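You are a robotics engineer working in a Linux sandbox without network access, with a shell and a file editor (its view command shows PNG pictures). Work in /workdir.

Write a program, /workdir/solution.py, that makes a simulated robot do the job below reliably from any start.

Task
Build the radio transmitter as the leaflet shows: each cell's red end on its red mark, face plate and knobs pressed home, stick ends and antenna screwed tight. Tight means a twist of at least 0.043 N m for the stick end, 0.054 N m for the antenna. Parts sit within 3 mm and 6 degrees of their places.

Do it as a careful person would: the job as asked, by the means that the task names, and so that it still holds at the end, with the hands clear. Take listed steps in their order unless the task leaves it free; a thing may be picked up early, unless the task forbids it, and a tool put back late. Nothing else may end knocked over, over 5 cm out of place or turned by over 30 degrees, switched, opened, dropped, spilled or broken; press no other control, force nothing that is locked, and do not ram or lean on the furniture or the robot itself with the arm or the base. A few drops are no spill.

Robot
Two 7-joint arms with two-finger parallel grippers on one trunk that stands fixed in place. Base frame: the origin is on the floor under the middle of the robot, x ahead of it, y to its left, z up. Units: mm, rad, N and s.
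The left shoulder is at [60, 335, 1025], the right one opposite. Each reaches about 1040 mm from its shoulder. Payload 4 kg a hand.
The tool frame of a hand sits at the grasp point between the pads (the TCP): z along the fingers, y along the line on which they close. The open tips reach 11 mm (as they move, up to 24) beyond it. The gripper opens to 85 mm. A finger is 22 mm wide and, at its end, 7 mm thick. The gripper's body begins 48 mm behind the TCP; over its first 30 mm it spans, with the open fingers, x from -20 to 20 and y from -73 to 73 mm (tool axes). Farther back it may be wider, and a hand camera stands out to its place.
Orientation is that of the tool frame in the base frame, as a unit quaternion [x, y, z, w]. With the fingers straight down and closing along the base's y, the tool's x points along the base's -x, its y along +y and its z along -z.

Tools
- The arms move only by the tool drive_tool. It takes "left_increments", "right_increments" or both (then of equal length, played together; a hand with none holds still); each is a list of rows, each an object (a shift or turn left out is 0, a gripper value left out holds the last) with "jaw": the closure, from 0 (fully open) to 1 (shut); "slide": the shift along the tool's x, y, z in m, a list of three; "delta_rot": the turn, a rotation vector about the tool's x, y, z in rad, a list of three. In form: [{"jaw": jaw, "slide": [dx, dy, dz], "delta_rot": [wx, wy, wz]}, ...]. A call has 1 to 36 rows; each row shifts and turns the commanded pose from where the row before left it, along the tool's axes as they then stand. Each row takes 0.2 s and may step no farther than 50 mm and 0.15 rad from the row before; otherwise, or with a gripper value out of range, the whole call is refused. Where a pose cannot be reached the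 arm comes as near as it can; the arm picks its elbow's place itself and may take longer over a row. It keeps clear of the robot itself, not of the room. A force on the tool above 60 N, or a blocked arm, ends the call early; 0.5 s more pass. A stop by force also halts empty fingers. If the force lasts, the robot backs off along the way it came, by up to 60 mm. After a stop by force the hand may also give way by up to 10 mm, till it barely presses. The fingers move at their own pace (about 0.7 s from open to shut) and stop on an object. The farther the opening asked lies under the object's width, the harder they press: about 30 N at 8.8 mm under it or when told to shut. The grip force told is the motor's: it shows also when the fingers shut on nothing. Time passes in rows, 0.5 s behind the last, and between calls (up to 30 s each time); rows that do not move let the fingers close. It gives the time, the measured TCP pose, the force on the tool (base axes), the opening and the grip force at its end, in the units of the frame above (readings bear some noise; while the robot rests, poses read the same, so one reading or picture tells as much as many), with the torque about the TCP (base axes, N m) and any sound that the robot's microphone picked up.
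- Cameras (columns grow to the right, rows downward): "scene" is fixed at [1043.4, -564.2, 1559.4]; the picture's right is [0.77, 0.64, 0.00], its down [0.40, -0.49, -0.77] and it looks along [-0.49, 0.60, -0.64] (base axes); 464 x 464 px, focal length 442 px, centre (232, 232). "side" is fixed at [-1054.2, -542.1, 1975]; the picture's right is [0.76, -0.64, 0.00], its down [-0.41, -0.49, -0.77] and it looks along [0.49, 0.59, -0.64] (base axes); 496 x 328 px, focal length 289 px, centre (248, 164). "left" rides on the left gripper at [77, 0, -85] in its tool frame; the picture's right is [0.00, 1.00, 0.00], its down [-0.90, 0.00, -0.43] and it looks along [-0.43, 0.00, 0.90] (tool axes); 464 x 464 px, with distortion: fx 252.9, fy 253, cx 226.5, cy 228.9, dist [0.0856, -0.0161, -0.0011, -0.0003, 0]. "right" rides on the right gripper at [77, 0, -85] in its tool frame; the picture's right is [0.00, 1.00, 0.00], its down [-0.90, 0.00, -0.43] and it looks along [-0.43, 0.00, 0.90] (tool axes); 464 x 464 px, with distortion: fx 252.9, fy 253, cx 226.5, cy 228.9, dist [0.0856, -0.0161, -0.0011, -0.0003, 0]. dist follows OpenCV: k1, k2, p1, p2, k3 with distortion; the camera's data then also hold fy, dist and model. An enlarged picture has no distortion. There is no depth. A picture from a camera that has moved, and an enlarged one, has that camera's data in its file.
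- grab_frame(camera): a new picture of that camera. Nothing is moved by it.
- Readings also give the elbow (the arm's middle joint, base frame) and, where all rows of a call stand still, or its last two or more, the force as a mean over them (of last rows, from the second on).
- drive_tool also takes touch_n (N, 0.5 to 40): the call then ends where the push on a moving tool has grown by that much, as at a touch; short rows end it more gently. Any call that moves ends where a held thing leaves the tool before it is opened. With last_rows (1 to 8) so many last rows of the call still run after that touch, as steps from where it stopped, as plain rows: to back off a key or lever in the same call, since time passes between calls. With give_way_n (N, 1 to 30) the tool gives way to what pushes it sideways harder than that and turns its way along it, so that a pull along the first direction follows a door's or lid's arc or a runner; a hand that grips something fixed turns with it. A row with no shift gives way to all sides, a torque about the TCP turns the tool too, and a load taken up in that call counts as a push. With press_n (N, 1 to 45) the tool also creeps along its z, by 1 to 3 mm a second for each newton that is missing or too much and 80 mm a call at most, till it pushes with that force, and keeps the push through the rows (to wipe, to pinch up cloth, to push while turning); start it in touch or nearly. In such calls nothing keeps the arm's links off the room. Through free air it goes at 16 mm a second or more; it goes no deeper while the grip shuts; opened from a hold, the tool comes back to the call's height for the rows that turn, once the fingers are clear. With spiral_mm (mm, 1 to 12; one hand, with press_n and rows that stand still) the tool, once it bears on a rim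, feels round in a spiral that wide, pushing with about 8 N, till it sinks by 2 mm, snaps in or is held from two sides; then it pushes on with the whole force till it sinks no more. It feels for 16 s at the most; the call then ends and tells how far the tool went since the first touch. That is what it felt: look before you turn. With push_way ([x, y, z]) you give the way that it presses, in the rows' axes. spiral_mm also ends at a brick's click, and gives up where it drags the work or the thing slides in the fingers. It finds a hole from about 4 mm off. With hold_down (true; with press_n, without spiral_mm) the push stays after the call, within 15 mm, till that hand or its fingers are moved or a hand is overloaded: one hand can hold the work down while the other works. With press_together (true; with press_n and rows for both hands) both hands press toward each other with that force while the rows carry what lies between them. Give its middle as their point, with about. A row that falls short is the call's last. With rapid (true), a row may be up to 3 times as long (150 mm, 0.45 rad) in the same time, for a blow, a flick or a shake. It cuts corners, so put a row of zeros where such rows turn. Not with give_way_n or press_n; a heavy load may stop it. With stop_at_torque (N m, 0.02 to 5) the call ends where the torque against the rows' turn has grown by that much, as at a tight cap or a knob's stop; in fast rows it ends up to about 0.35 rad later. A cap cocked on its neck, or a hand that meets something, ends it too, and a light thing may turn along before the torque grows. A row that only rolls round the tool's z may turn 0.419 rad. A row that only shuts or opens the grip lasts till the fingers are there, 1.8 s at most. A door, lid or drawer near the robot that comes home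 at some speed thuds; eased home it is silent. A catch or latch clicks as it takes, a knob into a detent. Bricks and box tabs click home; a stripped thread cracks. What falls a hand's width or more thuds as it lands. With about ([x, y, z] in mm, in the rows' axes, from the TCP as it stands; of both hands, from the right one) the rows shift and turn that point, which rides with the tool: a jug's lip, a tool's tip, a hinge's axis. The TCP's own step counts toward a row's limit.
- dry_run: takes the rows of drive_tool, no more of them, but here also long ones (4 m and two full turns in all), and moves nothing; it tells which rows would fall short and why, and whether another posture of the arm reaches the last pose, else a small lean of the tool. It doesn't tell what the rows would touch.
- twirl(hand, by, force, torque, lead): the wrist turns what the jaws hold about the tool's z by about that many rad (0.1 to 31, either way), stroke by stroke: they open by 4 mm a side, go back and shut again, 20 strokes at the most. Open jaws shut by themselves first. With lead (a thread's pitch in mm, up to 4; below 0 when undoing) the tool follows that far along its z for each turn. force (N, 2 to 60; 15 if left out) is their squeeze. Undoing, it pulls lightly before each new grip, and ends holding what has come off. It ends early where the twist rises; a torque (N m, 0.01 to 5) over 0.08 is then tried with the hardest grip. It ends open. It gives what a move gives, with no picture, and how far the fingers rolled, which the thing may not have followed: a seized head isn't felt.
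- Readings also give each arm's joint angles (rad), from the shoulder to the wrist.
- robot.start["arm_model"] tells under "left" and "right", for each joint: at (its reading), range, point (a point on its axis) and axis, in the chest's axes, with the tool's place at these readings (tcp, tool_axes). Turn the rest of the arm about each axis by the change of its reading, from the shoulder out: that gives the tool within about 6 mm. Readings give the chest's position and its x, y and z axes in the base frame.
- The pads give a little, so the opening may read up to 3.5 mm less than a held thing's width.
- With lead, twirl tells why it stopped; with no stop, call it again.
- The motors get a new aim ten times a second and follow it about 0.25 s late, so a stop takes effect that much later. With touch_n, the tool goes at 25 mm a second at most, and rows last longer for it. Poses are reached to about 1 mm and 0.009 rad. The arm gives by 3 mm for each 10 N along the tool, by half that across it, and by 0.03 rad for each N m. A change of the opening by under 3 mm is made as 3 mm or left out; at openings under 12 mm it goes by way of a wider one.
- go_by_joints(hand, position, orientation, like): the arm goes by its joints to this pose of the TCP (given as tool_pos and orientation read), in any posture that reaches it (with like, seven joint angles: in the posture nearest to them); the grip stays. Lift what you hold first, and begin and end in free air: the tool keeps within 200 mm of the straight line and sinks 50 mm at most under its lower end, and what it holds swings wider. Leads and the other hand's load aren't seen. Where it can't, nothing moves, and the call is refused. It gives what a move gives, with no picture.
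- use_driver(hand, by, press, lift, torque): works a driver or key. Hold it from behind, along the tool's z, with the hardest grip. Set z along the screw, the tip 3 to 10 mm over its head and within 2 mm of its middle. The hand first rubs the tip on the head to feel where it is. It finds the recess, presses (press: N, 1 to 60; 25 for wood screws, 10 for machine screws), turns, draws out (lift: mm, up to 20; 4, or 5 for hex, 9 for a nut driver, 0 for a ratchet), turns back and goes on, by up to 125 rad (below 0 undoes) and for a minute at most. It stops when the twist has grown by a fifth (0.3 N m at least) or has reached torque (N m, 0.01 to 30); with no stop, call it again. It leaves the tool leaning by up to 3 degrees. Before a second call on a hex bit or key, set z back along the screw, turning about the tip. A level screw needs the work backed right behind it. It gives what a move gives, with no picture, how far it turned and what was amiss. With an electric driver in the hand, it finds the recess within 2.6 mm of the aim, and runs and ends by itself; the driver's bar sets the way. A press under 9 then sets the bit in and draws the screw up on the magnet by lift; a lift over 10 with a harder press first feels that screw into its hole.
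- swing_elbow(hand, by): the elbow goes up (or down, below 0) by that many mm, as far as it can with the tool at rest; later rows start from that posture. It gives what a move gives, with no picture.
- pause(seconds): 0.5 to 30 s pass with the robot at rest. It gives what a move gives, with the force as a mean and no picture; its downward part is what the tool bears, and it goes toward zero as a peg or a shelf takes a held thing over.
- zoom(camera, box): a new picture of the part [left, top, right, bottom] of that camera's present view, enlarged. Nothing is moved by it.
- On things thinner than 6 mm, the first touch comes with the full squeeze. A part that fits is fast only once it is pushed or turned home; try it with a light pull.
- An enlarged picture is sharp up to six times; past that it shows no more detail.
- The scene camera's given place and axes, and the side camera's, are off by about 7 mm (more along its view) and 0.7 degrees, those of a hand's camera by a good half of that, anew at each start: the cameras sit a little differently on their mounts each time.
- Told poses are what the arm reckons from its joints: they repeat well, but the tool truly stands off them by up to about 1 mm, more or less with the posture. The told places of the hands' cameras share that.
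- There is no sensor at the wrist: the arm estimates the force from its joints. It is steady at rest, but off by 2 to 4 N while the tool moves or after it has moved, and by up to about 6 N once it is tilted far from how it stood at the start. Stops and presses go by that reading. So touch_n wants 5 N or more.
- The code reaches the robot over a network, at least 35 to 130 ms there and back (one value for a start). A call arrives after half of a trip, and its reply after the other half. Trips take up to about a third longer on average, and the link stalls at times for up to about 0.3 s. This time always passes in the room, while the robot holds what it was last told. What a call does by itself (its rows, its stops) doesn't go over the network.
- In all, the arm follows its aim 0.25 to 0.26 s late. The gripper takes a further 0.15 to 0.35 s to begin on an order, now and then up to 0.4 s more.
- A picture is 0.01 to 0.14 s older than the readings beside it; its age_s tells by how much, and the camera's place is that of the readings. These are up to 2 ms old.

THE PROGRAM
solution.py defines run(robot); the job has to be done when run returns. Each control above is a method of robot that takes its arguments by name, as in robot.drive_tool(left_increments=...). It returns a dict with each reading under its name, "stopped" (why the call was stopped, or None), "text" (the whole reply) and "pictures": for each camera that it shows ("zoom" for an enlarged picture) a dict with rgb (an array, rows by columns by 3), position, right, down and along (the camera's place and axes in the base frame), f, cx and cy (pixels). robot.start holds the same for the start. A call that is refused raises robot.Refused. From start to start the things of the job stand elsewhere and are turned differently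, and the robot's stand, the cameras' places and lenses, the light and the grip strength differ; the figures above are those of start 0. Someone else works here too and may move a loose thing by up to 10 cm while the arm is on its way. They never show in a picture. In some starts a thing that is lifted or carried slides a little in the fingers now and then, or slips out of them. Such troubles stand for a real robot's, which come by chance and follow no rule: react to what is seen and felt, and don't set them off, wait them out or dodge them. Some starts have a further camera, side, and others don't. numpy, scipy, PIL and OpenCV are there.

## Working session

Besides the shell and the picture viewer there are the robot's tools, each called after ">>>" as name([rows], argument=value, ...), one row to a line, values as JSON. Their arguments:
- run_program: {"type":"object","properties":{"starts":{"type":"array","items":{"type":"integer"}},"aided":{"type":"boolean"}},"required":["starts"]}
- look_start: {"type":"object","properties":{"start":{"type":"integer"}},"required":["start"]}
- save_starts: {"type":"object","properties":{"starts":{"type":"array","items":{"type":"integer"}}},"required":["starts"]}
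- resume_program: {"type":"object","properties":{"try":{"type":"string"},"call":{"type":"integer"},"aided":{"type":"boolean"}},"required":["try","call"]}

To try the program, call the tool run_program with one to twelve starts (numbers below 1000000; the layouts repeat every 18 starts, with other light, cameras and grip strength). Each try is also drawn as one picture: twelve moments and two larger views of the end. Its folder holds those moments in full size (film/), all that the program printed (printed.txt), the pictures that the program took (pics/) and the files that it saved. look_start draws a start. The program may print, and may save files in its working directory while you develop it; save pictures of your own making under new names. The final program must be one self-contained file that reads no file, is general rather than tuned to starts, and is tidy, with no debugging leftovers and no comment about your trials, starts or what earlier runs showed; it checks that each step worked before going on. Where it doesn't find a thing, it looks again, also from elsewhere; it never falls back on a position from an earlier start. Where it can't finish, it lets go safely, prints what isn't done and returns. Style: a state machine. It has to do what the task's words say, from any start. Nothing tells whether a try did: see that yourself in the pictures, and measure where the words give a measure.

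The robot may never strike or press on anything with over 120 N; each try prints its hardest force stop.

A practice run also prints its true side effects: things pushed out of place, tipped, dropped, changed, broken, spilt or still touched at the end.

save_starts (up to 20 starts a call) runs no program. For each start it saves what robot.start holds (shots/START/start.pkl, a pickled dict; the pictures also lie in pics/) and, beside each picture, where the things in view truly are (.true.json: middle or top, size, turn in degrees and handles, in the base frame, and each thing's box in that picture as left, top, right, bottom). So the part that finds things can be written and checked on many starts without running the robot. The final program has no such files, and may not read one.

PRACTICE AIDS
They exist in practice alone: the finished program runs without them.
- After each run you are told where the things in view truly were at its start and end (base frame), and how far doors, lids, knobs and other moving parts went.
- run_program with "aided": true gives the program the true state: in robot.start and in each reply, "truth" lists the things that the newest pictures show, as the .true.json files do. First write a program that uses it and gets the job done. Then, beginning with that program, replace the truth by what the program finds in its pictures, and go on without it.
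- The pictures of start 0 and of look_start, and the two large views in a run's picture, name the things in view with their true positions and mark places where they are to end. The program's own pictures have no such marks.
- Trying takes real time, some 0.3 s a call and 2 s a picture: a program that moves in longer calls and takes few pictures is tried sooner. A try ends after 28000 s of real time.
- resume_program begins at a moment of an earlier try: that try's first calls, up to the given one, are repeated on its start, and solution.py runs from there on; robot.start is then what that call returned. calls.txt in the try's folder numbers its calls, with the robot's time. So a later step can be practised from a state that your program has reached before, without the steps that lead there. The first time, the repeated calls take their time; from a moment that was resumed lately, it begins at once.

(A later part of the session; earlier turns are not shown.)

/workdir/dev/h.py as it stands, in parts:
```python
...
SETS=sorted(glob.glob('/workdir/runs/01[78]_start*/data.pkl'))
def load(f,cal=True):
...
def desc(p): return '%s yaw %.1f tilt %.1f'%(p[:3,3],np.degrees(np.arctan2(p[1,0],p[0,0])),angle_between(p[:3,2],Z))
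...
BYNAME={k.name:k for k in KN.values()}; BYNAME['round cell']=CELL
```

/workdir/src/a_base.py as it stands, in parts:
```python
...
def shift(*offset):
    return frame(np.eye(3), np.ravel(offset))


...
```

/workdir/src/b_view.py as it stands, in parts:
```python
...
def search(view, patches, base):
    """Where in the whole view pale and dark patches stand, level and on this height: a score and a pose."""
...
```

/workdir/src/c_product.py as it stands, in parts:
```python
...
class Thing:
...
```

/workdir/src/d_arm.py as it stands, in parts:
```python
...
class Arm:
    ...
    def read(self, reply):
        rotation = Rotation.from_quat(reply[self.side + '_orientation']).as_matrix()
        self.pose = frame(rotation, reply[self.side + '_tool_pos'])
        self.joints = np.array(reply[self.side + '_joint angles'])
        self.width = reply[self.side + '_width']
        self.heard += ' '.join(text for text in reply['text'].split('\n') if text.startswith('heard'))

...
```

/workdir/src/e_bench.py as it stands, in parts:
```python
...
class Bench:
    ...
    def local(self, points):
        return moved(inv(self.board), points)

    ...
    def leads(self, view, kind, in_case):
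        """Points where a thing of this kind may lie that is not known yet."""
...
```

```bash
cd /workdir && cat dev/t8.py && ls runs && ls runs/019* | head -30 && cat dev/ex.py && cat dev/sheet.py
```

```text
exec(open('/workdir/dev/h.py').read())
import re,ast
class FR:
    def __init__(s): s.start=pickle.load(open('/workdir/shots/0/start.pkl','rb'))
def layout(n):
    txt=open('/workdir/v/all.txt').read().split('== ')[n+1].split('\n')[1:]; out=[]
    for l in txt:
        m=re.match(r'\s+(.*?) (\[.*?\]) (\[.*?\]) (\S+) (\S+) (\[.*?\])',l)
        if m and m[1] in BYNAME: out.append((BYNAME[m[1]],np.array(ast.literal_eval(m[2])),float(m[4]),float(m[5]),ast.literal_eval(m[6])))
    return out
def build(n):
    L=layout(n); y0=[l for l in L if l[0] is PLATE][0][1][1]-205; B=Bench(shift(685,y0,752)); rng=np.random.default_rng(n)
    for k,c,yaw,tilt,zr in L:
        R=spin(Z,yaw+90)
        if k is CELL: R=spin(Z,yaw)@LYING
        elif k is PLATE: R=np.eye(4)
        elif k is GIMBAL and tilt>5:
            loc=c-[665,y0,0]; w=X*np.sign(loc[0]) if abs(loc[0])/145>abs(loc[1])/300 else Y*np.sign(loc[1]); R=spin(np.cross(Z,w),tilt)@R
        elif k is RADIO and tilt>5: R=R@spin(X,tilt)
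        elif tilt>5: R=spin(Z,yaw)@spin(Y,tilt)
        p=shift(c-at(R,k.middle))@R; p=shift(0,0,(zr[0]+1 if k is GIMBAL and tilt>5 else 740 if zr[0]<746 else 752)-moved(p,k.points)[:,2].min())@p
        B.things.append(Thing(k,p))
    return B
def td(t): return 'lean%.0f%s r%.0f'%(angle_between(t[:3,2],-Z),'f' if t[2,0]>0.05 else 'n' if t[2,0]<-0.05 else '',np.degrees(np.arcsin(abs(t[2,1]))))
CL=heights_of([ring(23+4,47,24,(-95,375)),ring(19+4,87,24,(-20,375)),ring(19+4,87,24,(55,375)),oblong(122,108+4,29,(-42,-432)),oblong(150,100+4,47,(260,-410))]); CL[CL==TABLE]=-50
if __name__=='__main__':
  R=FR(); arms=[Arm(R,s) for s in('left','right')]
  for n in map(int,sys.argv[1].split(',')):
    B=build(n); print('==',n,B.case[1,3]); t0=time.time()
    for kind,seat in leaflet([-1,-1]):
        seat=B.case@seat; c=[t for t in B.things if t.kind is kind and not t.fitted]
        if not c: print('   missing',kind.name); B.things.append(Thing(kind,seat,True)); continue
        th=min(c,key=lambda t:norm(t.middle-seat[:3,3])); s='%s %s t%.0f:'%(kind.name[:9],np.round(th.middle[:2]-[685,B.case[1,3]]).astype(int),angle_between(th.pose[:3,2],Z)); odd=False; th0=th.middle
        for hop in range(5):
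            try: m=next_move(arms,B,th,seat,[])
            except Setback: s+=' NO PLAN'; odd=True; break
            t=m.thing; t.pose=m.put@inv(m.take)@t.pose; gap=m.gap
            s+=' %s%s w%d%s %s>%s c%.1f'%('' if t is th else '!'+t.kind.name,m.arm.side[0],m.width,'' if gap==5 else '!',td(m.take),td(m.put),m.cost)
            odd|=gap!=5
            cl=B.clearance(CL,m.take,np.vstack([hand_points(m.width+2*gap),finger_points(m.width+2*gap)]))
            if cl<8: s+=' CLUTTER %.0f'%cl; odd=True
            if m.to_seat: break
            s+=' @%s t%.0f |'%(np.round(t.middle[:2]-[685,B.case[1,3]]).astype(int),angle_between(t.pose[:3,2],Z)); odd=True
        P=Planner(arms,B,th)
        th.pose=seat; th.fitted=True
        try:
            if kind.fastening=='screw': a,t,ang=P.stroke(seat); s+=' stroke %s %s %d'%(a.side[0],td(t),ang)
            if kind.fastening=='press': a,t=P.push(seat); s+=' push %s %s'%(a.side[0],td(t))
        except Setback as e: s+=' '+str(e); odd=True
        if (odd and (len(s.split('|'))>2 or re.search('!|NO|CLUT',s) or th0[0]>780)) or len(sys.argv)>2: print('  ',s)
    print('   %.1fs'%(time.time()-t0))
002_start0
003_start0
004_start0
004_start10
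004_start13
004_start7
005_start0
006_start0
007_start0
008_start0
009_start0
010_start0
011_start0
012_start0
013_start0
014_start0
015_start0
016_start0
017_start12
017_start7
018_start20
018_start21
018_start23
018_start24
018_start26
018_start27
018_start29
018_start31
019_start5
pics
from xarm import *
class Ex(XA):
    def __init__(s, robot, h, log):
        st = pickle.load(open('/workdir/shots/0/start.pkl','rb'))
        s.r, s.h, s.log = robot, h, log
        s.k = Kinematics(robot.start.get('arm_model', st['arm_model'])[h], np.array(st['chest position']))
        s.take(robot.start); s.cmd = s.p.copy(), s.R.copy()
    def fine(s, p, R, n=1):
        p=np.array(p,float)
        s.go(p,R)
        for i in range(n):
            e=p-s.p; r=rotvec(R@s.R.T)
            if np.linalg.norm(e)<0.3 and np.linalg.norm(r)<0.004: break
            s.follow([(s.cmd[0]+e, rotv(r)@s.cmd[1])], tag='fix')
        s.cmd=p,R
    def down(s, d, step=2., f=6, **kw):
        s.go(s.cmd[0]-[0,0,d], step=step, touch_n=f, tag='down', **kw)
    def up(s, d, step=20): s.go(s.cmd[0]+[0,0,d], step=step, tag='up')
    def scene(s, P, mm, name, cam='scene'):
        st = pickle.load(open('/workdir/shots/0/start.pkl','rb'))['pictures'][cam]
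        d=np.array(P)-st['position']; z=d@st['along']; u=st['cx']+st['f']*(d@st['right'])/z; v=st['cy']+st['f']*(d@st['down'])/z
        hw=max(39,st['f']*mm/z/2)
        r=s.r.zoom(camera=cam, box=[int(u-hw),int(v-hw),int(u+hw),int(v+hw)]); cv2.imwrite(name+'.png', r['pictures']['zoom']['rgb'][:,:,::-1])
    def truth(s, *names):
        r=s.r.grab_frame(camera='scene')
        for t in r.get('truth',[]):
            if any(n in t['name'] for n in names): print('   TRUE', {k:v for k,v in t.items() if k not in('box','size')}, file=s.log, flush=True)
def ext(w): return 11.3+np.sqrt(57.5**2-(w/2-5.7)**2)-44
def gf(yaw, lean): return rz(yaw)@ry(-lean)@DOWN
def tcp(P, low, w, R):
    """TCP so that the lowest tip corner is at height low and the pad centre line passes 6 mm above it at P"""
    z=R[:,2]; tipz=low+11*abs(R[2,0])
    tip=np.array([P[0],P[1],tipz])+np.r_[z[:2],0]*5
    return tip-ext(w)*z

def reach(A,p,R): return float(A.k.joints(np.array(p,float),R,A.psi)[1])
def pick(A,P,low,w,R,name=None,gap=12,lift=90):
    p=tcp(P,low,w,R); print('PICK',name,reach(A,p,R),file=A.log)
    A.go([*A.cmd[0][:2],max(A.cmd[0][2],900)]); A.go([*p[:2],900],R,jaw=1-(w+gap)/85); A.fine(p+[0,0,40],R); A.go(p,step=10); A.jaw(0); A.up(lift); return p
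def arc(A,C,deg,dz=0,step=8.,**kw):
    p0,R0=A.cmd; n=int(np.ceil(abs(deg)/step)); C=np.array([C[0],C[1],0.])
    A.follow([(C+rz(deg*t)@(p0-C)+[0,0,dz*t], rz(deg*t)@R0) for t in np.arange(1,n+1)/n],**kw)
import sys,pickle,cv2,numpy as np,re
def sheet(out,ims,nc,size=None):
    L=[]
    for n,i in ims:
        i=np.ascontiguousarray(i)
        if size: i=cv2.resize(i,(size,size),interpolation=cv2.INTER_AREA if i.shape[0]>size else cv2.INTER_CUBIC)
        cv2.putText(i,n,(4,14),0,0.45,(0,255,255),1); L.append(i)
    while len(L)%nc: L.append(np.zeros_like(L[0]))
    cv2.imwrite(out,np.vstack([np.hstack(L[i:i+nc]) for i in range(0,len(L),nc)]))
if __name__=='__main__':
    out,nc,size,pat=sys.argv[1],int(sys.argv[2]),int(sys.argv[3]),sys.argv[4]
    ims=[]
    for f in sys.argv[5:]:
        d=pickle.load(open(f,'rb'))
        ims+=[(f.split('/')[-2][9:]+' '+k,v['rgb'][:,:,::-1]) for k,v in d.items() if re.search(pat,k) and k not in('things','start')]
    print(len(ims),ims[0][1].shape); sheet(out,ims,nc,size)
```

```bash
cd /workdir && python dev/sheet.py v/a.png 3 464 '_ov' runs/018_start23/data.pkl && ls runs/019_start5 runs/018_start23 && head -60 runs/018_start23/calls.txt | cut -c1-200 && sed -n 1,25p v/all.txt
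```

```text
6 (464, 464, 3)
runs/018_start23:
cal.pkl
calls.txt
data.pkl
film
film.png
log.txt
pics
printed.txt
solution.py

runs/019_start5:
pics
1 7.7 s go_by_joints
2 14.8 s go_by_joints
3 16.9 s drive_tool
4 17.8 s drive_tool
5 17.9 s zoom
6 19.5 s drive_tool
7 19.6 s zoom
8 21.2 s drive_tool
9 22.2 s drive_tool
10 22.3 s zoom
11 22.4 s grab_frame
12 23.8 s drive_tool
13 23.9 s zoom
14 24.1 s grab_frame
15 25.6 s drive_tool
16 25.7 s zoom
17 25.8 s grab_frame
18 26.8 s drive_tool
19 26.9 s zoom
20 30.3 s drive_tool
21 30.4 s zoom
22 33.6 s drive_tool
23 33.7 s zoom
24 41.5 s drive_tool
25 41.6 s zoom
26 44.2 s drive_tool
27 44.3 s zoom
28 46.5 s drive_tool
29 46.6 s zoom
30 50.0 s drive_tool
31 50.2 s zoom
32 52.4 s drive_tool
33 52.5 s zoom
34 54.9 s drive_tool
35 55.0 s zoom
36 57.2 s drive_tool
37 57.3 s zoom
38 60.1 s drive_tool
39 60.2 s zoom
40 62.6 s drive_tool
41 62.7 s zoom
42 64.8 s drive_tool
43 67.0 s drive_tool
44 67.8 s drive_tool
45 67.9 s zoom
46 69.9 s drive_tool
47 70.0 s zoom
48 71.6 s drive_tool
49 72.6 s drive_tool
50 72.7 s zoom
51 72.8 s grab_frame
52 74.3 s drive_tool
53 74.4 s zoom
54 74.5 s grab_frame
55 75.9 s drive_tool
56 76.0 s zoom
57 76.1 s grab_frame
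58 77.1 s drive_tool
59 77.2 s zoom
60 80.4 s drive_tool
== 0 [433.9, 152.5, 1101.0] [439.3, -319.4, 1056.8] [-0.1, 0.1, 1024.9] ['scene', 'right', 'left', 'side'] 252.9 (464, 464, 3)
   antenna [780.0, -277.0, 796.0] [14.0, 14.0, 88.0] -90.0 0 [752.0, 840.0]
   display module [689.0, -192.0, 765.0] [54.0, 26.0, 26.0] -43.0 0 [752.0, 778.0]
   face plate [710.0, 200.0, 774.0] [170.0, 180.0, 21.0] -90.0 0 [764.0, 785.0]
   folded teal t-shirt [638.0, -435.0, 771.0] [215.0, 244.0, 21.0] -89.0 0 [761.0, 781.0]
   folded teal t-shirt [647.0, -442.0, 750.0] [215.0, 244.0, 21.0] -91.0 0 [738.0, 762.0]
   gear grease jar [590.0, 370.0, 769.0] [46.0, 46.0, 59.0] -90.0 0 [740.0, 799.0]
   menu knob [565.0, 22.0, 760.0] [27.0, 27.0, 16.0] 162.0 0 [752.0, 768.0]
   radio module [705.0, -270.0, 762.0] [22.0, 40.0, 21.0] -6.0 0 [752.0, 773.0]
   round cell [570.0, -266.0, 761.0] [65.0, 18.0, 18.0] -180.0 10 [750.0, 771.0]
   round cell [570.0, -204.0, 761.0] [65.0, 18.0, 18.0] 0.0 10 [750.0, 771.0]
   stick end [609.0, -127.0, 759.0] [15.0, 15.0, 25.0] 28.0 86 [751.0, 767.0]
   stick end [660.0, -277.0, 759.0] [15.0, 15.0, 25.0] 163.0 86 [751.0, 767.0]
   stick gimbal [528.0, -151.0, 778.0] [42.0, 42.0, 53.0] 56.0 0 [752.0, 805.0]
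   stick gimbal [765.0, -220.0, 778.0] [42.0, 42.0, 53.0] -94.0 0 [752.0, 805.0]
   trim knob [534.0, 237.0, 760.0] [16.0, 16.0, 17.0] 114.0 0 [752.0, 769.0]
   trim knob [597.0, 191.0, 760.0] [16.0, 16.0, 17.0] 18.0 0 [752.0, 769.0]
== 1 [430.8, 160.4, 1067.6] [478.6, -257.3, 1017.2] [0.0, -0.0, 1024.9] ['scene', 'right', 'left', 'side'] 252.9 (464, 464, 3)
   antenna [780.0, -227.0, 796.0] [14.0, 14.0, 88.0] -90.0 0 [752.0, 840.0]
   display module [699.0, -144.0, 765.0] [54.0, 26.0, 26.0] -8.0 0 [752.0, 778.0]
   face plate [710.0, 250.0, 774.0] [170.0, 180.0, 21.0] -90.0 0 [764.0, 785.0]
   folded teal t-shirt [638.0, -385.0, 771.0] [215.0, 244.0, 21.0] -89.0 0 [761.0, 781.0]
   folded teal t-shirt [647.0, -392.0, 750.0] [215.0, 244.0, 21.0] -91.0 0 [738.0, 762.0]
   menu knob [533.0, 108.0, 760.0] [27.0, 27.0, 16.0] -136.0 0 [752.0, 768.0]
   radio module [726.0, -208.0, 762.0] [22.0, 40.0, 21.0] -30.0 0 [752.0, 773.0]
```

View /workdir/v/a.png

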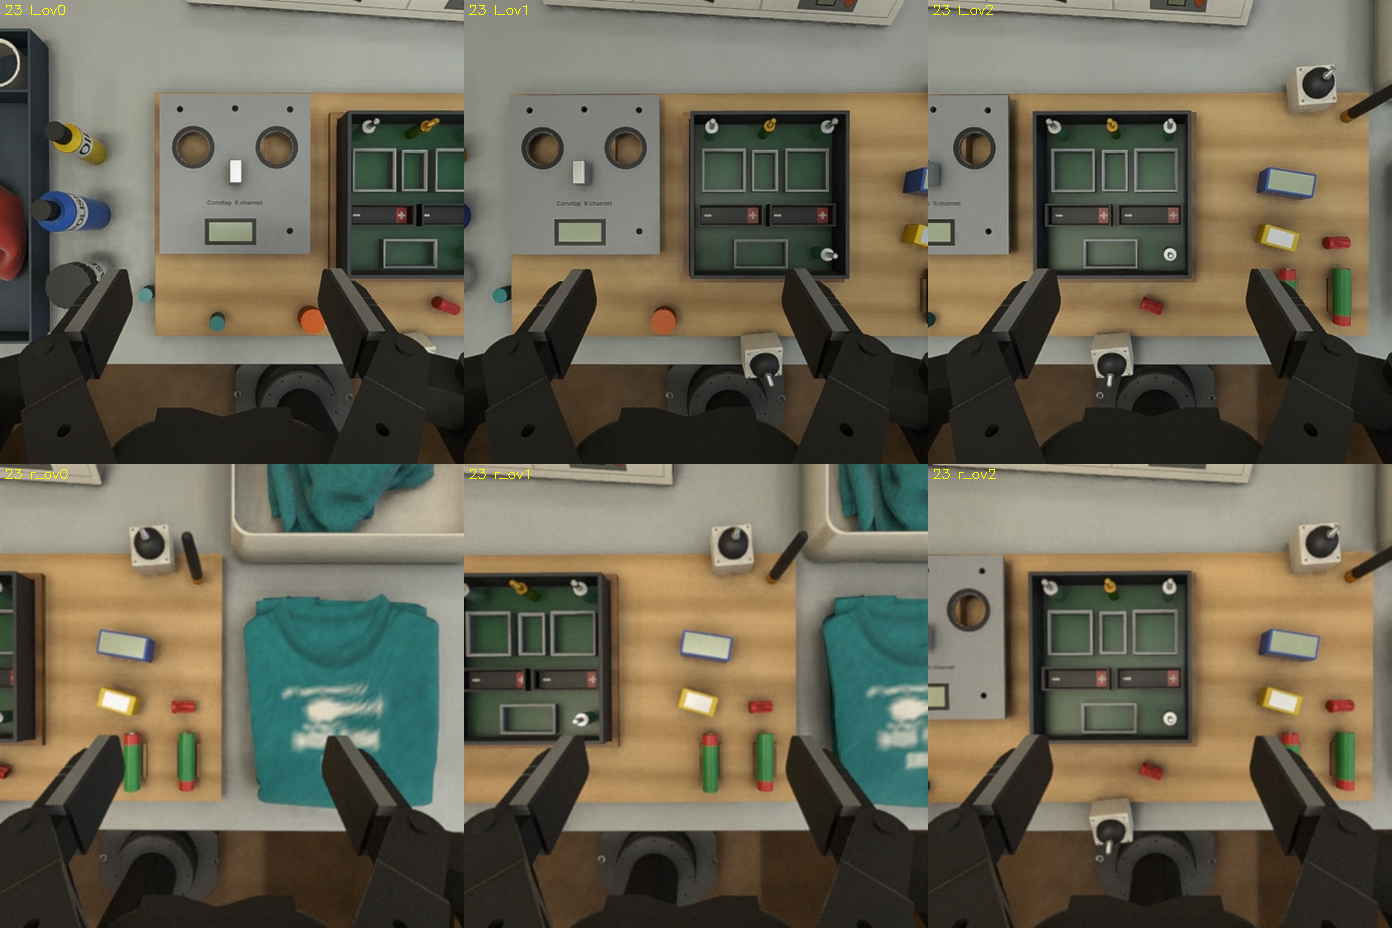

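View /workdir/start0/pics/000_scene.png

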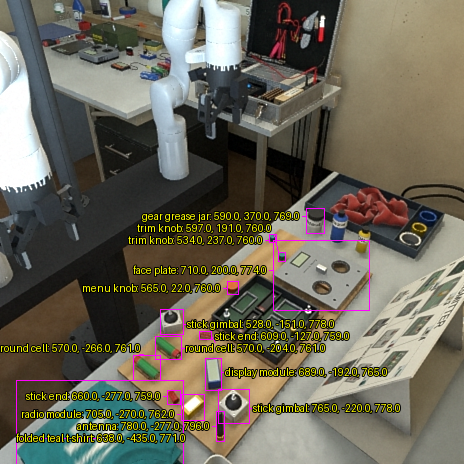

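```bash
cd /workdir && cat > dev/t11.py <<'EOF'
exec(open('/workdir/dev/h.py').read())
for f in SETS:
    d,arms,V,case=load(f); t0=time.time(); s=f.split('/')[-2]
    B=Bench(case); out=''
    for k in ('l_ov1','l_ov2','r_ov1'):
        r=[search(V[k],FRAMES,h) for h in (720,750,780)]
        out+=' %s %s %s'%(k,np.round([a for a,_ in r],2),desc(inv(case)@r[1][1]))
    print(s,out,'%.1f'%(time.time()-t0))
    out=''
    for k in ('l_ov0','l_ov1','r_ov0'):
        r=[search(V[k],PLATE.outlines[1:],case[2,3]+h) for h in (12,32)]
        out+=' %s %s %s'%(k,np.round([a for a,_ in r],2),desc(inv(case)@r[0][1]))
    print('   plate',out)
EOF
python dev/t11.py
```

```text
017_start12  l_ov1 [0.3  0.67 0.25] [-1.64 -1.41 -1.64] yaw 0.1 tilt 0.0 l_ov2 [0.29 0.69 0.25] [-0.56 -1.74 -1.64] yaw 0.1 tilt 0.0 r_ov1 [0.3  0.63 0.25] [-0.02  2.71 -1.64] yaw 0.1 tilt 0.0 1.0
   plate  l_ov0 [0.83 0.44] [ 24.31 203.25  12.  ] yaw 0.1 tilt 0.0 l_ov1 [0.85 0.45] [ 24.08 204.63  12.  ] yaw 0.1 tilt 0.0 r_ov0 [0.28 0.24] [-36.74  -4.13  12.  ] yaw -179.9 tilt 0.0
017_start7  l_ov1 [0.33 0.76 0.24] [ 0.55 -2.16 -2.48] yaw 0.1 tilt 0.0 l_ov2 [0.3  0.71 0.3 ] [ 0.73  0.78 -2.48] yaw 0.1 tilt 0.0 r_ov1 [0.32 0.7  0.25] [ 0.51  1.92 -2.48] yaw 0.1 tilt 0.0 1.0
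   plate  l_ov0 [0.86 0.46] [ 25.56 205.4   12.  ] yaw 0.1 tilt 0.0 l_ov1 [0.84 0.43] [ 24.25 205.89  12.  ] yaw 0.1 tilt 0.0 r_ov0 [0.31 0.28] [ 144.72 -291.11   12.  ] yaw -11.9 tilt 0.0
018_start20  l_ov1 [0.32 0.76 0.27] [ 0.1 -0.2 -2.3] yaw 0.1 tilt 0.0 l_ov2 [0.28 0.69 0.27] [-0.13  0.85 -2.3 ] yaw 0.1 tilt 0.0 r_ov1 [0.33 0.56 0.25] [-0.05  1.19 -2.3 ] yaw 0.1 tilt 0.0 1.0
   plate  l_ov0 [0.85 0.45] [ 25.5  205.81  12.  ] yaw 0.1 tilt 0.0 l_ov1 [0.83 0.43] [ 25.82 205.84  12.  ] yaw 0.1 tilt 0.0 r_ov0 [0.25 0.27] [-110.37 -353.84   12.  ] yaw -91.9 tilt 0.0
018_start21  l_ov1 [0.3  0.71 0.24] [-1.53 -2.53 -1.67] yaw 0.1 tilt 0.0 l_ov2 [0.27 0.65 0.25] [-0.15  1.1  -1.67] yaw 0.1 tilt 0.0 r_ov1 [0.31 0.63 0.25] [ 2.01  2.27 -1.67] yaw 0.1 tilt 0.0 1.0
   plate  l_ov0 [0.85 0.45] [ 24.75 205.53  12.  ] yaw 0.1 tilt 0.0 l_ov1 [0.86 0.48] [ 24.   205.52  12.  ] yaw 0.1 tilt 0.0 r_ov0 [0.28 0.28] [  72.42 -223.31   12.  ] yaw 108.1 tilt 0.0
018_start23  l_ov1 [0.32 0.7  0.24] [ 0.33 -1.86 -1.42] yaw 0.1 tilt 0.0 l_ov2 [0.3  0.65 0.23] [ 0.42  0.2  -1.42] yaw 0.1 tilt 0.0 r_ov1 [0.29 0.6  0.24] [-0.36  2.28 -1.42] yaw 0.1 tilt 0.0 1.0
   plate  l_ov0 [0.87 0.47] [ 25.62 204.36  12.  ] yaw 0.1 tilt 0.0 l_ov1 [0.84 0.46] [ 26.01 206.16  12.  ] yaw 0.1 tilt 0.0 r_ov0 [0.31 0.31] [   3.96 -153.11   12.  ] yaw -91.9 tilt 0.0
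018_start24  l_ov1 [0.33 0.77 0.25] [ 1.75 -3.38 -1.28] yaw 0.1 tilt 0.0 l_ov2 [0.28 0.75 0.25] [ 0.1  -2.23 -1.28] yaw 0.1 tilt 0.0 r_ov1 [0.32 0.68 0.25] [ 2.32  1.15 -1.28] yaw 0.1 tilt 0.0 1.0
   plate  l_ov0 [0.86 0.48] [ 25.02 202.4   12.  ] yaw 0.1 tilt 0.0 l_ov1 [0.85 0.47] [ 25.29 204.65  12.  ] yaw 0.1 tilt 0.0 r_ov0 [0.27 0.26] [ 109.48 -260.41   12.  ] yaw 120.1 tilt 0.0
018_start26  l_ov1 [0.29 0.72 0.24] [ 0.43 -1.65 -0.64] yaw -0.1 tilt 0.0 l_ov2 [0.27 0.7  0.25] [-0.51  0.05 -0.64] yaw -0.1 tilt 0.0 r_ov1 [0.32 0.64 0.27] [ 0.64  1.21 -0.64] yaw -0.1 tilt 0.0 1.0
   plate  l_ov0 [0.88 0.46] [ 25.02 204.13  12.  ] yaw -0.1 tilt 0.0 l_ov1 [0.86 0.46] [ 24.62 206.31  12.  ] yaw -0.1 tilt 0.0 r_ov0 [0.25 0.26] [ -85.51 -314.95   12.  ] yaw -12.1 tilt 0.0
018_start27  l_ov1 [0.3  0.71 0.25] [ 0.68 -2.02 -1.84] yaw 0.2 tilt 0.0 l_ov2 [0.31 0.64 0.27] [-0.53 -0.23 -1.84] yaw 0.2 tilt 0.0 r_ov1 [0.31 0.62 0.28] [ 1.49  1.24 -1.84] yaw 0.2 tilt 0.0 1.0
   plate  l_ov0 [0.86 0.44] [ 24.09 205.2   12.  ] yaw 0.2 tilt 0.0 l_ov1 [0.85 0.44] [ 23.99 206.08  12.  ] yaw 0.2 tilt 0.0 r_ov0 [0.28 0.31] [  22.41 -234.15   12.  ] yaw 152.2 tilt 0.0
018_start29  l_ov1 [0.33 0.81 0.27] [ 0.48 -2.34 -2.48] yaw -0.3 tilt 0.0 l_ov2 [0.28 0.81 0.25] [ 0.14 -1.69 -2.48] yaw -0.3 tilt 0.0 r_ov1 [0.31 0.64 0.28] [-1.39  1.82 -2.48] yaw -0.3 tilt 0.0 1.0
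   plate  l_ov0 [0.85 0.44] [ 25.96 203.93  12.  ] yaw -0.3 tilt 0.0 l_ov1 [0.86 0.46] [ 25.64 205.53  12.  ] yaw -0.3 tilt 0.0 r_ov0 [0.31 0.33] [-209.66 -269.59   12.  ] yaw 179.7 tilt 0.0
018_start31  l_ov1 [0.3  0.73 0.26] [-0.25 -1.27 -1.79] yaw 0.1 tilt 0.0 l_ov2 [0.28 0.7  0.25] [-0.28  0.68 -1.79] yaw 0.1 tilt 0.0 r_ov1 [0.32 0.61 0.28] [ 0.74  1.44 -1.79] yaw 0.1 tilt 0.0 1.0
   plate  l_ov0 [0.83 0.44] [ 23.38 205.7   12.  ] yaw 0.1 tilt 0.0 l_ov1 [0.85 0.45] [ 23.43 204.76  12.  ] yaw 0.1 tilt 0.0 r_ov0 [0.29 0.33] [-207.   -216.96   12.  ] yaw -179.9 tilt 0.0
```

```bash
cd /workdir && cat > dev/t12.py <<'EOF'
exec(open('/workdir/dev/h.py').read())
ims=[]
for f in SETS:
    d,arms,V,case=load(f); t0=time.time(); s=f.split('/')[-2]
    B=Bench(case); out=''
    B.things.append(Thing(PLATE,case@shift(25,205,12)))
    T=[t for t in d['things'] if t['name'] in BYNAME]
    for kind in (GIMBAL,ANTENNA,CELL,DISPLAY,RADIO,MENU_KNOB,STICK_END,TRIM_KNOB):
        tt=[np.array(t['centre']) for t in T if BYNAME[t['name']] is kind]
        hit=np.zeros(len(tt),int); false=[]
        for k in ('l_ov0','l_ov1','l_ov2','r_ov0','r_ov1','r_ov2'):
            for p in B.leads(V[k],kind,False):
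                dd=[norm((p-t)[:2]) for t in tt]
                if dd and min(dd)<25: hit[np.argmin(dd)]+=1
                else: false.append('%d,%d'%tuple(B.local(p[None])[0,:2]))
        out+='\n    %s %s %s'%(kind.name,hit,' '.join(false))
    print(s,out,'%.1f'%(time.time()-t0))
EOF
python dev/t12.py | head -70
```

```text
017_start12 
    stick gimbal [3 3] 60,157 -141,-74 -43,198 61,152 56,250 -217,56 -218,326 -92,364 -118,284 53,160 52,250 58,158 50,243 -218,197 -219,-72 106,-277 -208,-341 51,152 57,162 -203,-193 -212,-218 -212,66 53,251 -213,197 -213,-94
    antenna [2] 60,157 -50,438 -153,6 -141,-74 -43,198 58,256 61,152 -217,56 -218,326 -92,364 -118,284 -20,-91 9,-170 53,160 52,250 95,-201 -218,197 -219,-72 -44,-322 162,-384 51,152 57,162 95,-204 -203,-193 -212,-218 -212,66 -159,16 -116,284 53,251 95,-195 -213,197 -213,-94
    cell [3 2] -149,-94
    display module [3] -18,384 -150,430
    radio module [2] 61,381 49,362 64,399
    menu knob [4] -89,-195 -143,-257 -88,-194 -50,-289 -51,-282 -88,-195
    stick end [4 2] -89,-199 -24,-117 -144,-261 -88,-198 -89,-200 -20,-111
    trim knob [3 3] 113,451 83,435 -48,435 0.2
017_start7 
    stick gimbal [4 4] -89,362 -240,58 61,389 -19,401 -251,368 -275,61 -150,440 102,440 143,441 52,252 60,256 -243,-67 -250,237 -272,-67 51,153 97,-275 -200,-164 -239,-91 -250,109 106,-270 -211,-443 106,-281 -215,-33 -216,-329 58,160 99,-279 -217,95 -217,-200
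    antenna [4] -89,362 -240,58 61,389 -19,401 -251,368 -275,61 -81,414 62,414 -36,436 -150,440 102,440 143,441 52,252 60,256 -243,-67 -250,237 -272,-67 51,153 57,164 79,-211 -200,-164 -239,-91 -250,109 -190,-358 -207,-357 138,-378 -146,43 -41,-320 -189,-265 -215,-33 -216,-329 159,-382 63,150 58,160 78,-210 -217,95 -217,-200
    cell [3 4] 
    display module [4] -143,430 130,431
    radio module [4] 49,363 65,397 146,-175 92,-266
    menu knob [5] 224,-131 -143,-258 -91,-195 -25,-228 224,-128 -144,-257 -25,-230 -144,-257 -89,-192 -25,-229 222,-125 -142,-256 -24,-227 222,-127
    stick end [2 4] 223,-131 -144,-261 -90,-199 223,-128 -144,-261 -89,-202 221,-125 -144,-261 -89,-199 222,-125 -144,-262 -89,-201 222,-127
    trim knob [1 1] 30,428 138,435 159,431 114,452 0.2
018_start20 
    stick gimbal [5 4] -85,364 -220,351 61,388 -19,400 -150,446 99,446 143,446 134,452 52,253 -219,-65 -220,221 51,153 99,-277 -217,-192 -218,92 106,-270 -178,-60 -197,-362 105,-281 -177,71 -210,-35 199,-386 -183,-430 -104,-235 -35,188 51,150 -177,200 -186,-302 -201,-173 -210,94
    antenna [4] -220,64 -85,364 -220,351 61,388 -19,400 -86,414 -150,446 99,446 134,452 52,253 -219,-65 -220,221 51,153 140,-118 -190,-169 -217,-192 -218,92 -178,-60 -197,-362 -177,71 -52,-322 -210,-35 172,-346 161,-384 199,-386 -183,-430 -104,-235 -35,188 -177,200 -186,-302 -210,94
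    cell [3 4] 
    display module [5] -145,430
    radio module [4] 48,363 64,396 91,-267
    menu knob [4] -119,-108 109,-175 -144,-260 -120,-108 111,-184 -143,-257 -119,-109 112,-185 -143,-260 -120,-109 -88,-192 111,-185 -143,-257 -120,-107 -89,-195 111,-184
    stick end [5 5] -144,-261 -89,-199 -175,-55 -143,-261 -89,-200 -144,-261 -89,-199 -144,-260 -90,-199
    trim knob [2 4]  0.2
018_start21 
    stick gimbal [5 5] -41,210 50,160 51,250 -85,367 -237,69 -238,366 -148,440 85,440 135,446 51,251 -238,-60 -239,238 -111,182 51,153 53,151 98,-277 -202,-164 -237,-178 -239,109 107,-268 -208,-147 107,-280 -208,-17 194,-386 -110,184 53,154 52,149 100,-279 -202,-177 -209,112
    antenna [4] 145,-30 -85,367 -237,69 -238,366 -148,440 85,440 142,440 135,446 51,251 104,-158 -238,-60 -239,238 -111,182 51,153 11,107 -202,-164 -239,109 115,-87 -208,-147 114,-73 -42,-319 -208,-17 156,-348 164,-382 194,-386 -110,184 53,154 -209,112
    cell [3 4] 
    display module [5] -141,430 114,434
    radio module [4] 48,363 64,396 92,-268 93,-267
    menu knob [4] -103,-130 -143,-257 -103,-130 -89,-196 -50,-282 -142,-259 -99,-125 -58,-282 -142,-257 -101,-129 -49,-283 -142,-256 -102,-129 -88,-196 -49,-282
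    stick end [5 4] -143,-261 -125,-10 -89,-200 -142,-259 -87,-197 -143,-260 -88,-198 -143,-261 -123,-7 -89,-199
    trim knob [2 3] 109,456 0.2
018_start23 
    stick gimbal [0 4] -214,67 -82,366 -214,366 -18,401 -149,443 102,444 144,444 134,450 53,251 63,161 51,244 -213,-62 -214,237 52,153 51,149 99,-277 -205,-177 -213,107 107,-268 -242,-139 107,-279 -240,-8 51,153 55,152 97,-274 -198,-164 -241,121 -243,-182
    antenna [4] -214,67 -82,366 -214,366 -18,401 -88,414 -35,438 -149,443 102,444 134,450 14,-149 53,251 63,161 -213,-62 -214,237 52,153 -186,-106 -213,107 -242,-139 -39,-320 147,-349 -240,-8 160,-382 190,-388 51,153 -198,-164 -241,121
    cell [2 4] 
    display module [4] -145,430
    radio module [5] 49,363 65,396
    menu knob [2] -126,-39 -142,-260 -126,-42 -52,-255 -143,-256 -127,-52 -89,-193 -52,-255 -144,-259 -89,-191 -53,-255 -143,-257 -126,-41 -53,-255
    stick end [4 4] -141,115 224,-99 -142,-261 -88,-199 225,-97 -143,-260 -88,-197 -144,-260 -89,-197 -144,-261 -90,-199
    trim knob [2 1] 114,457 0.2
018_start24 
    stick gimbal [5 4] -85,363 -228,57 -231,350 -18,399 51,406 -96,413 -38,414 89,445 -149,446 136,451 54,250 56,155 52,243 -226,-69 -229,220 -104,-236 51,148 95,-275 -230,91 109,-267 -202,-369 142,-379 -204,-429 107,-279 -212,-28 171,-345 192,-388 57,161 100,-278 -202,-177 -212,100
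    antenna [4] -85,363 -228,57 -231,350 -18,399 -96,413 -38,414 -149,446 136,451 -42,-162 54,250 -229,220 -103,-143 -104,-236 -43,-175 -230,91 -93,-146 147,-198 142,-379 170,-386 -35,-319 146,-195 -212,-28 171,-345 168,-381 192,-388 -101,-140 -102,-234 -41,-172 64,150 57,161 146,-190 -212,100
    cell [2 4] 
    display module [3] -146,429 106,430 -19,347
    radio module [4] 51,361 66,394
    menu knob [4] 59,-161 -144,-262 12,-211 60,-162 -142,-259 18,-212 63,-158 -142,-259 -87,-198 17,-214 62,-158 -141,-257 17,-225 16,-206 62,-159
    stick end [5 4] -144,-263 -90,-201 -142,-259 -87,-201 -143,-260 -87,-198 -142,-261 -88,-199
    trim knob [2 4]  0.2
018_start26 
    stick gimbal [5 4] -82,365 -228,354 -19,401 -102,414 -38,415 85,444 -148,445 142,444 133,450 12,-120 52,251 54,156 50,244 -229,224 197,-42 -100,-234 56,152 50,149 95,-272 -229,95 191,-192 105,-268 192,-76 193,-209 193,-299 140,-379 105,-280 192,-201 197,-54 204,-292 -104,-235 63,151 53,151 100,-279 193,-194 -235,98
    antenna [4] 189,-18 -82,365 -228,354 -19,401 -102,414 -38,415 -148,445 133,450 -138,2 12,-120 52,251 188,-47 -229,224 197,-42 -100,-234 56,152 10,107 187,-51 -229,95 191,-192 191,-277 202,-41 141,-77 192,-76 193,-209 193,-299 140,-379 171,-384 -39,-318 192,-201 179,-344 138,-369 204,-292 -104,-235 63,151 188,-46 193,-194 -235,98
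    cell [2 4] 157,-403 189,-396 218,-394 162,-363 203,-357 149,-410 191,-395 209,-405
    display module [5] -143,431
    radio module [4] 49,363 65,395 -259,-308 -214,-220 93,-270
    menu knob [2] -64,-143 214,-75 -64,-143 112,-201 209,-230 214,-70 -144,-256 -62,-144 113,-201 210,-228 215,-59 -144,-260 -90,-195 -62,-144 113,-202 210,-230 216,-65 -144,-261 -64,-143 114,-203 210,-232 216,-70
    stick end [5 4] 215,-70 -144,-259 -90,-201 210,-228 216,-60 -145,-261 -90,-198 211,-229 216,-64 -144,-262 -90,-200 211,-232 216,-70
    trim knob [2 3] 17,-164 -89,344 0.2
018_start27 
    stick gimbal [5 4] -40,208 53,162 64,250 -217,62 -83,364 -216,359 -18,401 98,442 -150,442 143,441 135,448 52,252 -216,228 -217,-69 51,153 98,-278 -215,-197 -215,99 106,-269 -206,-160 -206,-444 -118,54 106,-280 -207,-31 -172,-433 51,148 100,-280 -171,-304 -199,-177 -206,96
    antenna [4] -40,208 64,250 -217,62 -83,364 -216,359 206,-5 -18,401 -88,414 -35,437 98,442 -150,442 135,448 52,252 -216,228 -217,-69 206,-12 51,153 -215,-197 -215,99 206,-18 -206,-160 -206,-444 -118,54 -43,-321 -207,-31 206,-25 163,-381 -172,-433 -103,-235 -171,-304 -206,96 206,-18
    cell [2 4] 
    display module [5] -18,392
    radio module [4] 49,363 65,395
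    menu knob [4] -143,-259 14,-221 -143,-254 15,-222 -143,-260 -88,-192 15,-221 -142,-258 -88,-192 14,-220Exception ignored on flushing sys.stdout:
BrokenPipeError: [Errno 32] Broken pipe
```

```bash
cd /workdir && grep -l "stop_at_torque\|twirl" runs/*/solution.py; for n in 011 012 013 014 015 016; do echo "== $n"; ls runs/${n}_start0 | tr '\n' ' '; echo; done; sed -n 1,200p runs/016_start0/solution.py | tail -45; cut -c1-220 runs/016_start0/log.txt | tail -30
```

```text
runs/013_start0/solution.py
runs/014_start0/solution.py
== 011
calls.txt film film.png log.txt pics printed.txt solution.py 
== 012
calls.txt film film.png log.txt pics printed.txt solution.py u0.pkl u0.png u1.pkl u1.png u2.pkl u2.png u3.pkl u3.png u4.pkl u4.png u5.pkl u5.png 
== 013
calls.txt film film.png log.txt pics printed.txt solution.py u00.pkl u00.png u01.pkl u01.png u02.pkl u02.png u03.pkl u03.png u04.pkl u04.png 
== 014
calls.txt film film.png log.txt pics printed.txt solution.py 
== 015
a00.pkl a00.png a01.pkl a01.png a02.pkl a02.png a03.pkl a03.png a04.pkl a04.png a05.pkl a05.png a06.pkl a06.png a07.pkl a07.png a08.pkl a08.png a09.pkl a09.png a10.pkl a10.png a11.pkl a11.png b00.pkl b00.png b01.pkl b01.png b02.pkl b02.png b03.pkl b03.png b04.pkl b04.png b05.pkl b05.png b06.pkl b06.png b07.pkl b07.png b08.pkl b08.png b09.pkl b09.png b10.pkl b10.png b11.pkl b11.png calls.txt film film.png log.txt pics printed.txt solution.py u00.pkl u00.png u01.pkl u01.png u02.pkl u02.png u03.pkl u03.png u04.pkl u04.png u05.pkl u05.png u06.pkl u06.png u07.pkl u07.png u08.pkl u08.png u09.pkl u09.png u10.pkl u10.png u11.pkl u11.png 
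== 016
calls.txt film film.png k0.pkl k0.png k1.pkl k1.png k2.pkl k2.png k3.pkl k3.png k4.pkl k4.png k5.pkl k5.png log.txt pics printed.txt solution.py 
import sys; sys.path.insert(0,'/workdir/dev')
from ex import *
def run(robot):
    log=open('log.txt','w')
    L,R=Ex(robot,'left',log),Ex(robot,'right',log)
    def pose(P,z,Rr,w): return np.array([P[0],P[1],z])-(ext(w)-6)*Rr[:,2]
    def grab(A,P,z,Rg,w):
        A.go([*A.cmd[0][:2],920]); A.go([*P,920],Rg,jaw=1-(w+12)/85); A.fine(pose(P,z,Rg,w)+[0,0,25],Rg); A.go(pose(P,z,Rg,w),step=10); A.jaw(0); A.up(100)
    def press(A,name,fs):
        for f in fs:
            A.follow([A.cmd]*5,press_n=f,push_way=(A.R.T@[0,0,-1]).tolist(),tag='press%d'%f); A.cmd=A.p,A.R; A.truth(name)
    L.go([450,380,1000],tool(150))
    Rg=tool(-150,10,30); grab(R,[565,22],765,Rg,27)
    S=[620,-66]; R.go(pose(S,860,Rg,27)); R.fine(pose(S,803+13,Rg,27),Rg); R.zoom_at(R.p+R.R@[0,0,20],70,'k0'); R.truth('menu'); R.down(18,step=1,f=5); R.truth('menu'); press(R,'menu',(6,10,15,20,26)); R.jaw(36); R.up(60); R.truth('menu')
    Rg=tool(-180+75,25,75); grab(R,[780,-277],775,Rg,13); R.truth('antenna')
    S=[759,-6]; R.go(pose(S,880,Rg,13)); R.fine(pose(S,804+23,Rg,13),Rg); R.zoom_at(R.p+R.R@[0,0,20],90,'k1'); R.truth('antenna'); R.down(18,step=1,f=5); R.truth('antenna')
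    L.aim([*S,810],330,tool(90,60,-60),12); L.zoom_at([*S,825],130,'k2')
    press(R,'antenna',(4,))
    arc(R,S,-100,press_n=4,push_way=(R.R.T@[0,0,-1]).tolist(),tag='turn'); R.truth('antenna'); L.zoom_at([*S,825],130,'k3')
    z=R.p[2]
    for i in range(23):
        R.jaw(22); arc(R,S,100,tag='back'); p=pose(S,0,Rg,13); p[2]=z-0.2*i; R.fine(p,Rg); R.jaw(0); arc(R,S,-100,tag='turn'); R.truth('antenna')
    R.jaw(22); L.zoom_at([*S,825],130,'k4'); L.zoom_at([*S,795],50,'k5');  R.truth('antenna')
r jaw t 871.8 [751.9  -2.1 828. ] e [0.1 0.5 1.2] [ 0.  -0.3  0.1] F [-0.3  2.  -0.4] M [-0.34  0.02 -0.16] w 22.3 0.1 
r back t 875.0 [757.  -13.5 827.8] e [0.1 0.2 1. ] [ 0.1 -0.5  0.2] F [ 0.2 -1.   0.3] M [ 0.03  0.03 -0.05] w 22.3 0.0 
r go t 875.8 [757.1 -13.7 827.7] e [ 0.2 -0.   1.1] [-0.1 -0.4  0.1] F [ 0.  -1.   0.4] M [ 0.03  0.01 -0.02] w 22.3 0.0 
r fix t 876.6 [757.3 -13.9 826.9] e [ 0.5 -0.3  1.4] [-0.1 -0.2  0.2] F [ 1.1 -1.1  0.5] M [0.23 0.18 0.11] w 22.3 0.1 
r jaw t 877.8 [757.1 -13.8 826.9] e [ 0.2 -0.1  0.3] [-0.1  0.3  0.2] F [ 0.5 -0.6  0.1] M [0.22 0.23 0.16] w 13.6 30.1 
r turn t 881.1 [751.9  -1.9 826.7] e [0.1 0.7 0.1] [0.  0.3 0.1] F [-2.4  0.1 -2.1] M [-0.18 -0.12  0.11] w 13.6 30.2 
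   TRUE {'name': 'antenna', 'centre': [759.0, -6.0, 832.0], 'yaw': -91.0, 'tilt': 0, 'foot_top_z': [788.0, 876.0]}
r jaw t 882.3 [752.1  -1.8 827.2] e [0.3 0.8 0.6] [ 0.   0.1 -0.1] F [-1.1  0.5 -1.8] M [-0.09 -0.21  0.01] w 22.3 0.0 
r back t 885.8 [756.8 -13.4 827.7] e [-0.1  0.3  1.1] [ 0.1  0.2 -0.2] F [-0.5  0.3 -0.4] M [-0.06 -0.18 -0.08] w 22.3 0.2 
r go t 886.6 [756.8 -13.1 827.9] e [-0.1  0.6  1.5] [ 0.1  0.2 -0.2] F [-0.7  0.7 -0.2] M [-0.13 -0.12 -0.08] w 22.3 0.0 
r fix t 887.4 [757.5 -14.2 825.5] e [0.4 0.  0.6] [-0.   0.4 -0.4] F [ 0.2 -1.1 -0.3] M [0.06 0.12 0.09] w 22.3 0.1 
r jaw t 888.5 [757.  -13.9 825.7] e [ 0.1 -0.2 -0.7] [-0.1  0.3  0.2] F [-2.9  0.1 -0.5] M [-0.16 -0.12 -0.07] w 13.6 30.3 
r turn t 891.7 [752.1  -2.  825.8] e [ 0.3  0.6 -0.6] [0.1 0.3 0.5] F [-2.4  2.8 -2.5] M [-0.25 -0.07  0.17] w 13.6 29.7 
   TRUE {'name': 'antenna', 'centre': [759.0, -6.0, 832.0], 'yaw': -91.0, 'tilt': 0, 'foot_top_z': [788.0, 876.0]}
r jaw t 893.0 [752.4  -2.1 827.2] e [0.6 0.5 0.8] [0.1 0.1 0.1] F [ 1.3  2.1 -0.5] M [-0.31  0.14 -0.24] w 22.3 0.1 
r back t 896.3 [757.4 -13.7 826.4] e [ 0.5 -0.   0. ] [-0.1 -0.2 -0. ] F [-1.3 -0.4  0.8] M [ 0.05 -0.24  0.  ] w 22.3 0.1 
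r go t 897.1 [757.5 -13.7 826.6] e [ 0.6 -0.   0.4] [-0.1 -0.2 -0.1] F [-1.3 -0.3  0.7] M [ 0.05 -0.24  0.  ] w 22.3 0.1 
r fix t 898.1 [756.9 -13.7 826.5] e [ 0.5 -0.1  0.7] [-0.1  0.2 -0.2] F [-1.   0.  -0.9] M [ 0.03 -0.17 -0.22] w 22.3 0.1 
r jaw t 899.2 [756.8 -13.7 826.7] e [-0.1 -0.   0.5] [0.  0.5 0.5] F [-2.2  0.1 -0.4] M [-0.02 -0.18 -0.12] w 13.6 30.1 
r turn t 902.4 [751.6  -1.9 826.7] e [-0.2  0.7  0.5] [0.2 0.3 0.3] F [-2.6  4.1 -3.6] M [-0.32 -0.13 -0.08] w 13.6 29.8 
   TRUE {'name': 'antenna', 'centre': [759.0, -6.0, 832.0], 'yaw': -91.0, 'tilt': 0, 'foot_top_z': [788.0, 876.0]}
r jaw t 903.7 [752.4  -2.4 827.3] e [0.6 0.2 1.1] [0.2 0.2 0.3] F [-0.7  0.7 -0.8] M [-0.1  -0.07 -0.11] w 22.3 0.1 
r back t 906.9 [757.3 -12.8 827.9] e [0.4 0.9 1.7] [0.1 0.  0.1] F [-0.5 -0.5 -1.1] M [ 0.11 -0.1  -0.12] w 22.3 0.0 
r go t 907.7 [757.3 -13.7 827.1] e [ 0.4 -0.   1.1] [ 0.1  0.2 -0. ] F [ 0.2 -0.8 -0.6] M [ 0.21 -0.13 -0.03] w 22.3 0.0 
r fix t 908.5 [757.4 -13.6 826.2] e [0.8 0.  1.3] [ 0.2  0.4 -0. ] F [ 0.8  0.6 -0.5] M [ 0.   -0.07 -0.05] w 22.3 0.1 
r jaw t 909.6 [757.  -13.4 826.1] e [0.1 0.3 0.1] [-0.2 -0.  -0.1] F [-1.6 -0.3 -1.1] M [ 0.12 -0.09 -0.06] w 13.6 30.0 
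r turn t 912.8 [752.2  -2.1 826.1] e [0.4 0.5 0.1] [-0.2  0.5  0.6] F [-2.2  1.5 -1.1] M [-0.14  0.    0.05] w 13.6 29.9 
   TRUE {'name': 'antenna', 'centre': [759.0, -6.0, 832.0], 'yaw': -91.0, 'tilt': 0, 'foot_top_z': [788.0, 876.0]}
r jaw t 914.2 [752.  -2. 827.] e [0.2 0.6 1. ] [-0.   0.2  0.2] F [-0.1  3.  -1.3] M [-0.41  0.02 -0.17] w 22.3 0.2 
   TRUE {'name': 'antenna', 'centre': [759.0, -6.0, 832.0], 'yaw': -91.0, 'tilt': 0, 'foot_top_z': [788.0, 876.0]}
```

```bash
cd /workdir && cat runs/016_start0/printed.txt | cut -c1-400 | tail -30; tail -40 runs/015_start0/solution.py; python - <<'EOF'
import pickle
d=pickle.load(open('/workdir/shots/0/start.pkl','rb'))
print(d.keys()); print(d['text'][:300])
print({k:v for k,v in d['pictures']['left'].items() if k!='rgb'})
EOF
```

```text
import sys; sys.path.insert(0,'/workdir/dev')
from ex import *
def run(robot):
    log=open('log.txt','w')
    L,R=Ex(robot,'left',log),Ex(robot,'right',log)
    S=np.array([715.8,-52.5,0])
    def pose(P,zb,Rr):
        c=np.array([P[0],P[1],zb+18.]); return c-(ext(15)-6)*Rr[:,2]
    def turn(deg,**kw):
        y=R.R; arc(R,S,deg,tag='turn',**kw); print('turned',np.degrees(rotvec(R.R@y.T))[2].round(1),kw,file=log)
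    Rg=tool(-180+70,20,70)
    for i in range(12):
        R.fine(pose(S,801,Rg),Rg); R.jaw(0); R.zoom_at(R.p+R.R@[0,0,20],40,f'a{i:02}')
        turn(-110); R.zoom_at(R.p+R.R@[0,0,20],40,f'b{i:02}'); R.jaw(23); R.truth('stick'); L.zoom_at([*S[:2],805],50,f'u{i:02}')
dict_keys(['stopped', 'text', 'time', 'left_tool_pos', 'left_orientation', 'left_ft_force', 'left_moment', 'left_width', 'left_grasp_force', 'left_joint angles', 'left_elbow', 'right_tool_pos', 'right_orientation', 'right_ft_force', 'right_moment', 'right_width', 'right_grasp_force', 'right_joint angles', 'right_elbow', 'chest position', 'chest axes', 'pictures', 'arm_model'])
time: 0.0
left_tool_pos: [433.9, 152.5, 1101.0]
left_orientation: [0.0, 1.0, 0.0, 0.0]
left_ft_force: [0.0, 0.0, 0.0]
left_moment: [0.0, 0.0, 0.0]
left_width: 85.1
left_grasp_force: 0.1
left_joint angles: [0.021, 0.291, -0.585, 1.388, 0.159, 1.51, 2.546]
left_elbow: [178.2, 334.0, 1429.1]
right_tool
{'position': array([ 357.1,  153.1, 1184.6]), 'right': array([-7.0e-04,  1.0e+00, -1.2e-03]), 'down': array([0.903 , 0.0012, 0.4296]), 'along': array([ 4.296e-01, -7.000e-04, -9.030e-01]), 'f': 252.9, 'cx': 226.5, 'cy': 228.9, 'fy': 253.0, 'dist': array([ 0.0856, -0.0161, -0.0011, -0.0003,  0.    ]), 'model': 'radial', 'age_s': 0.033}
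```

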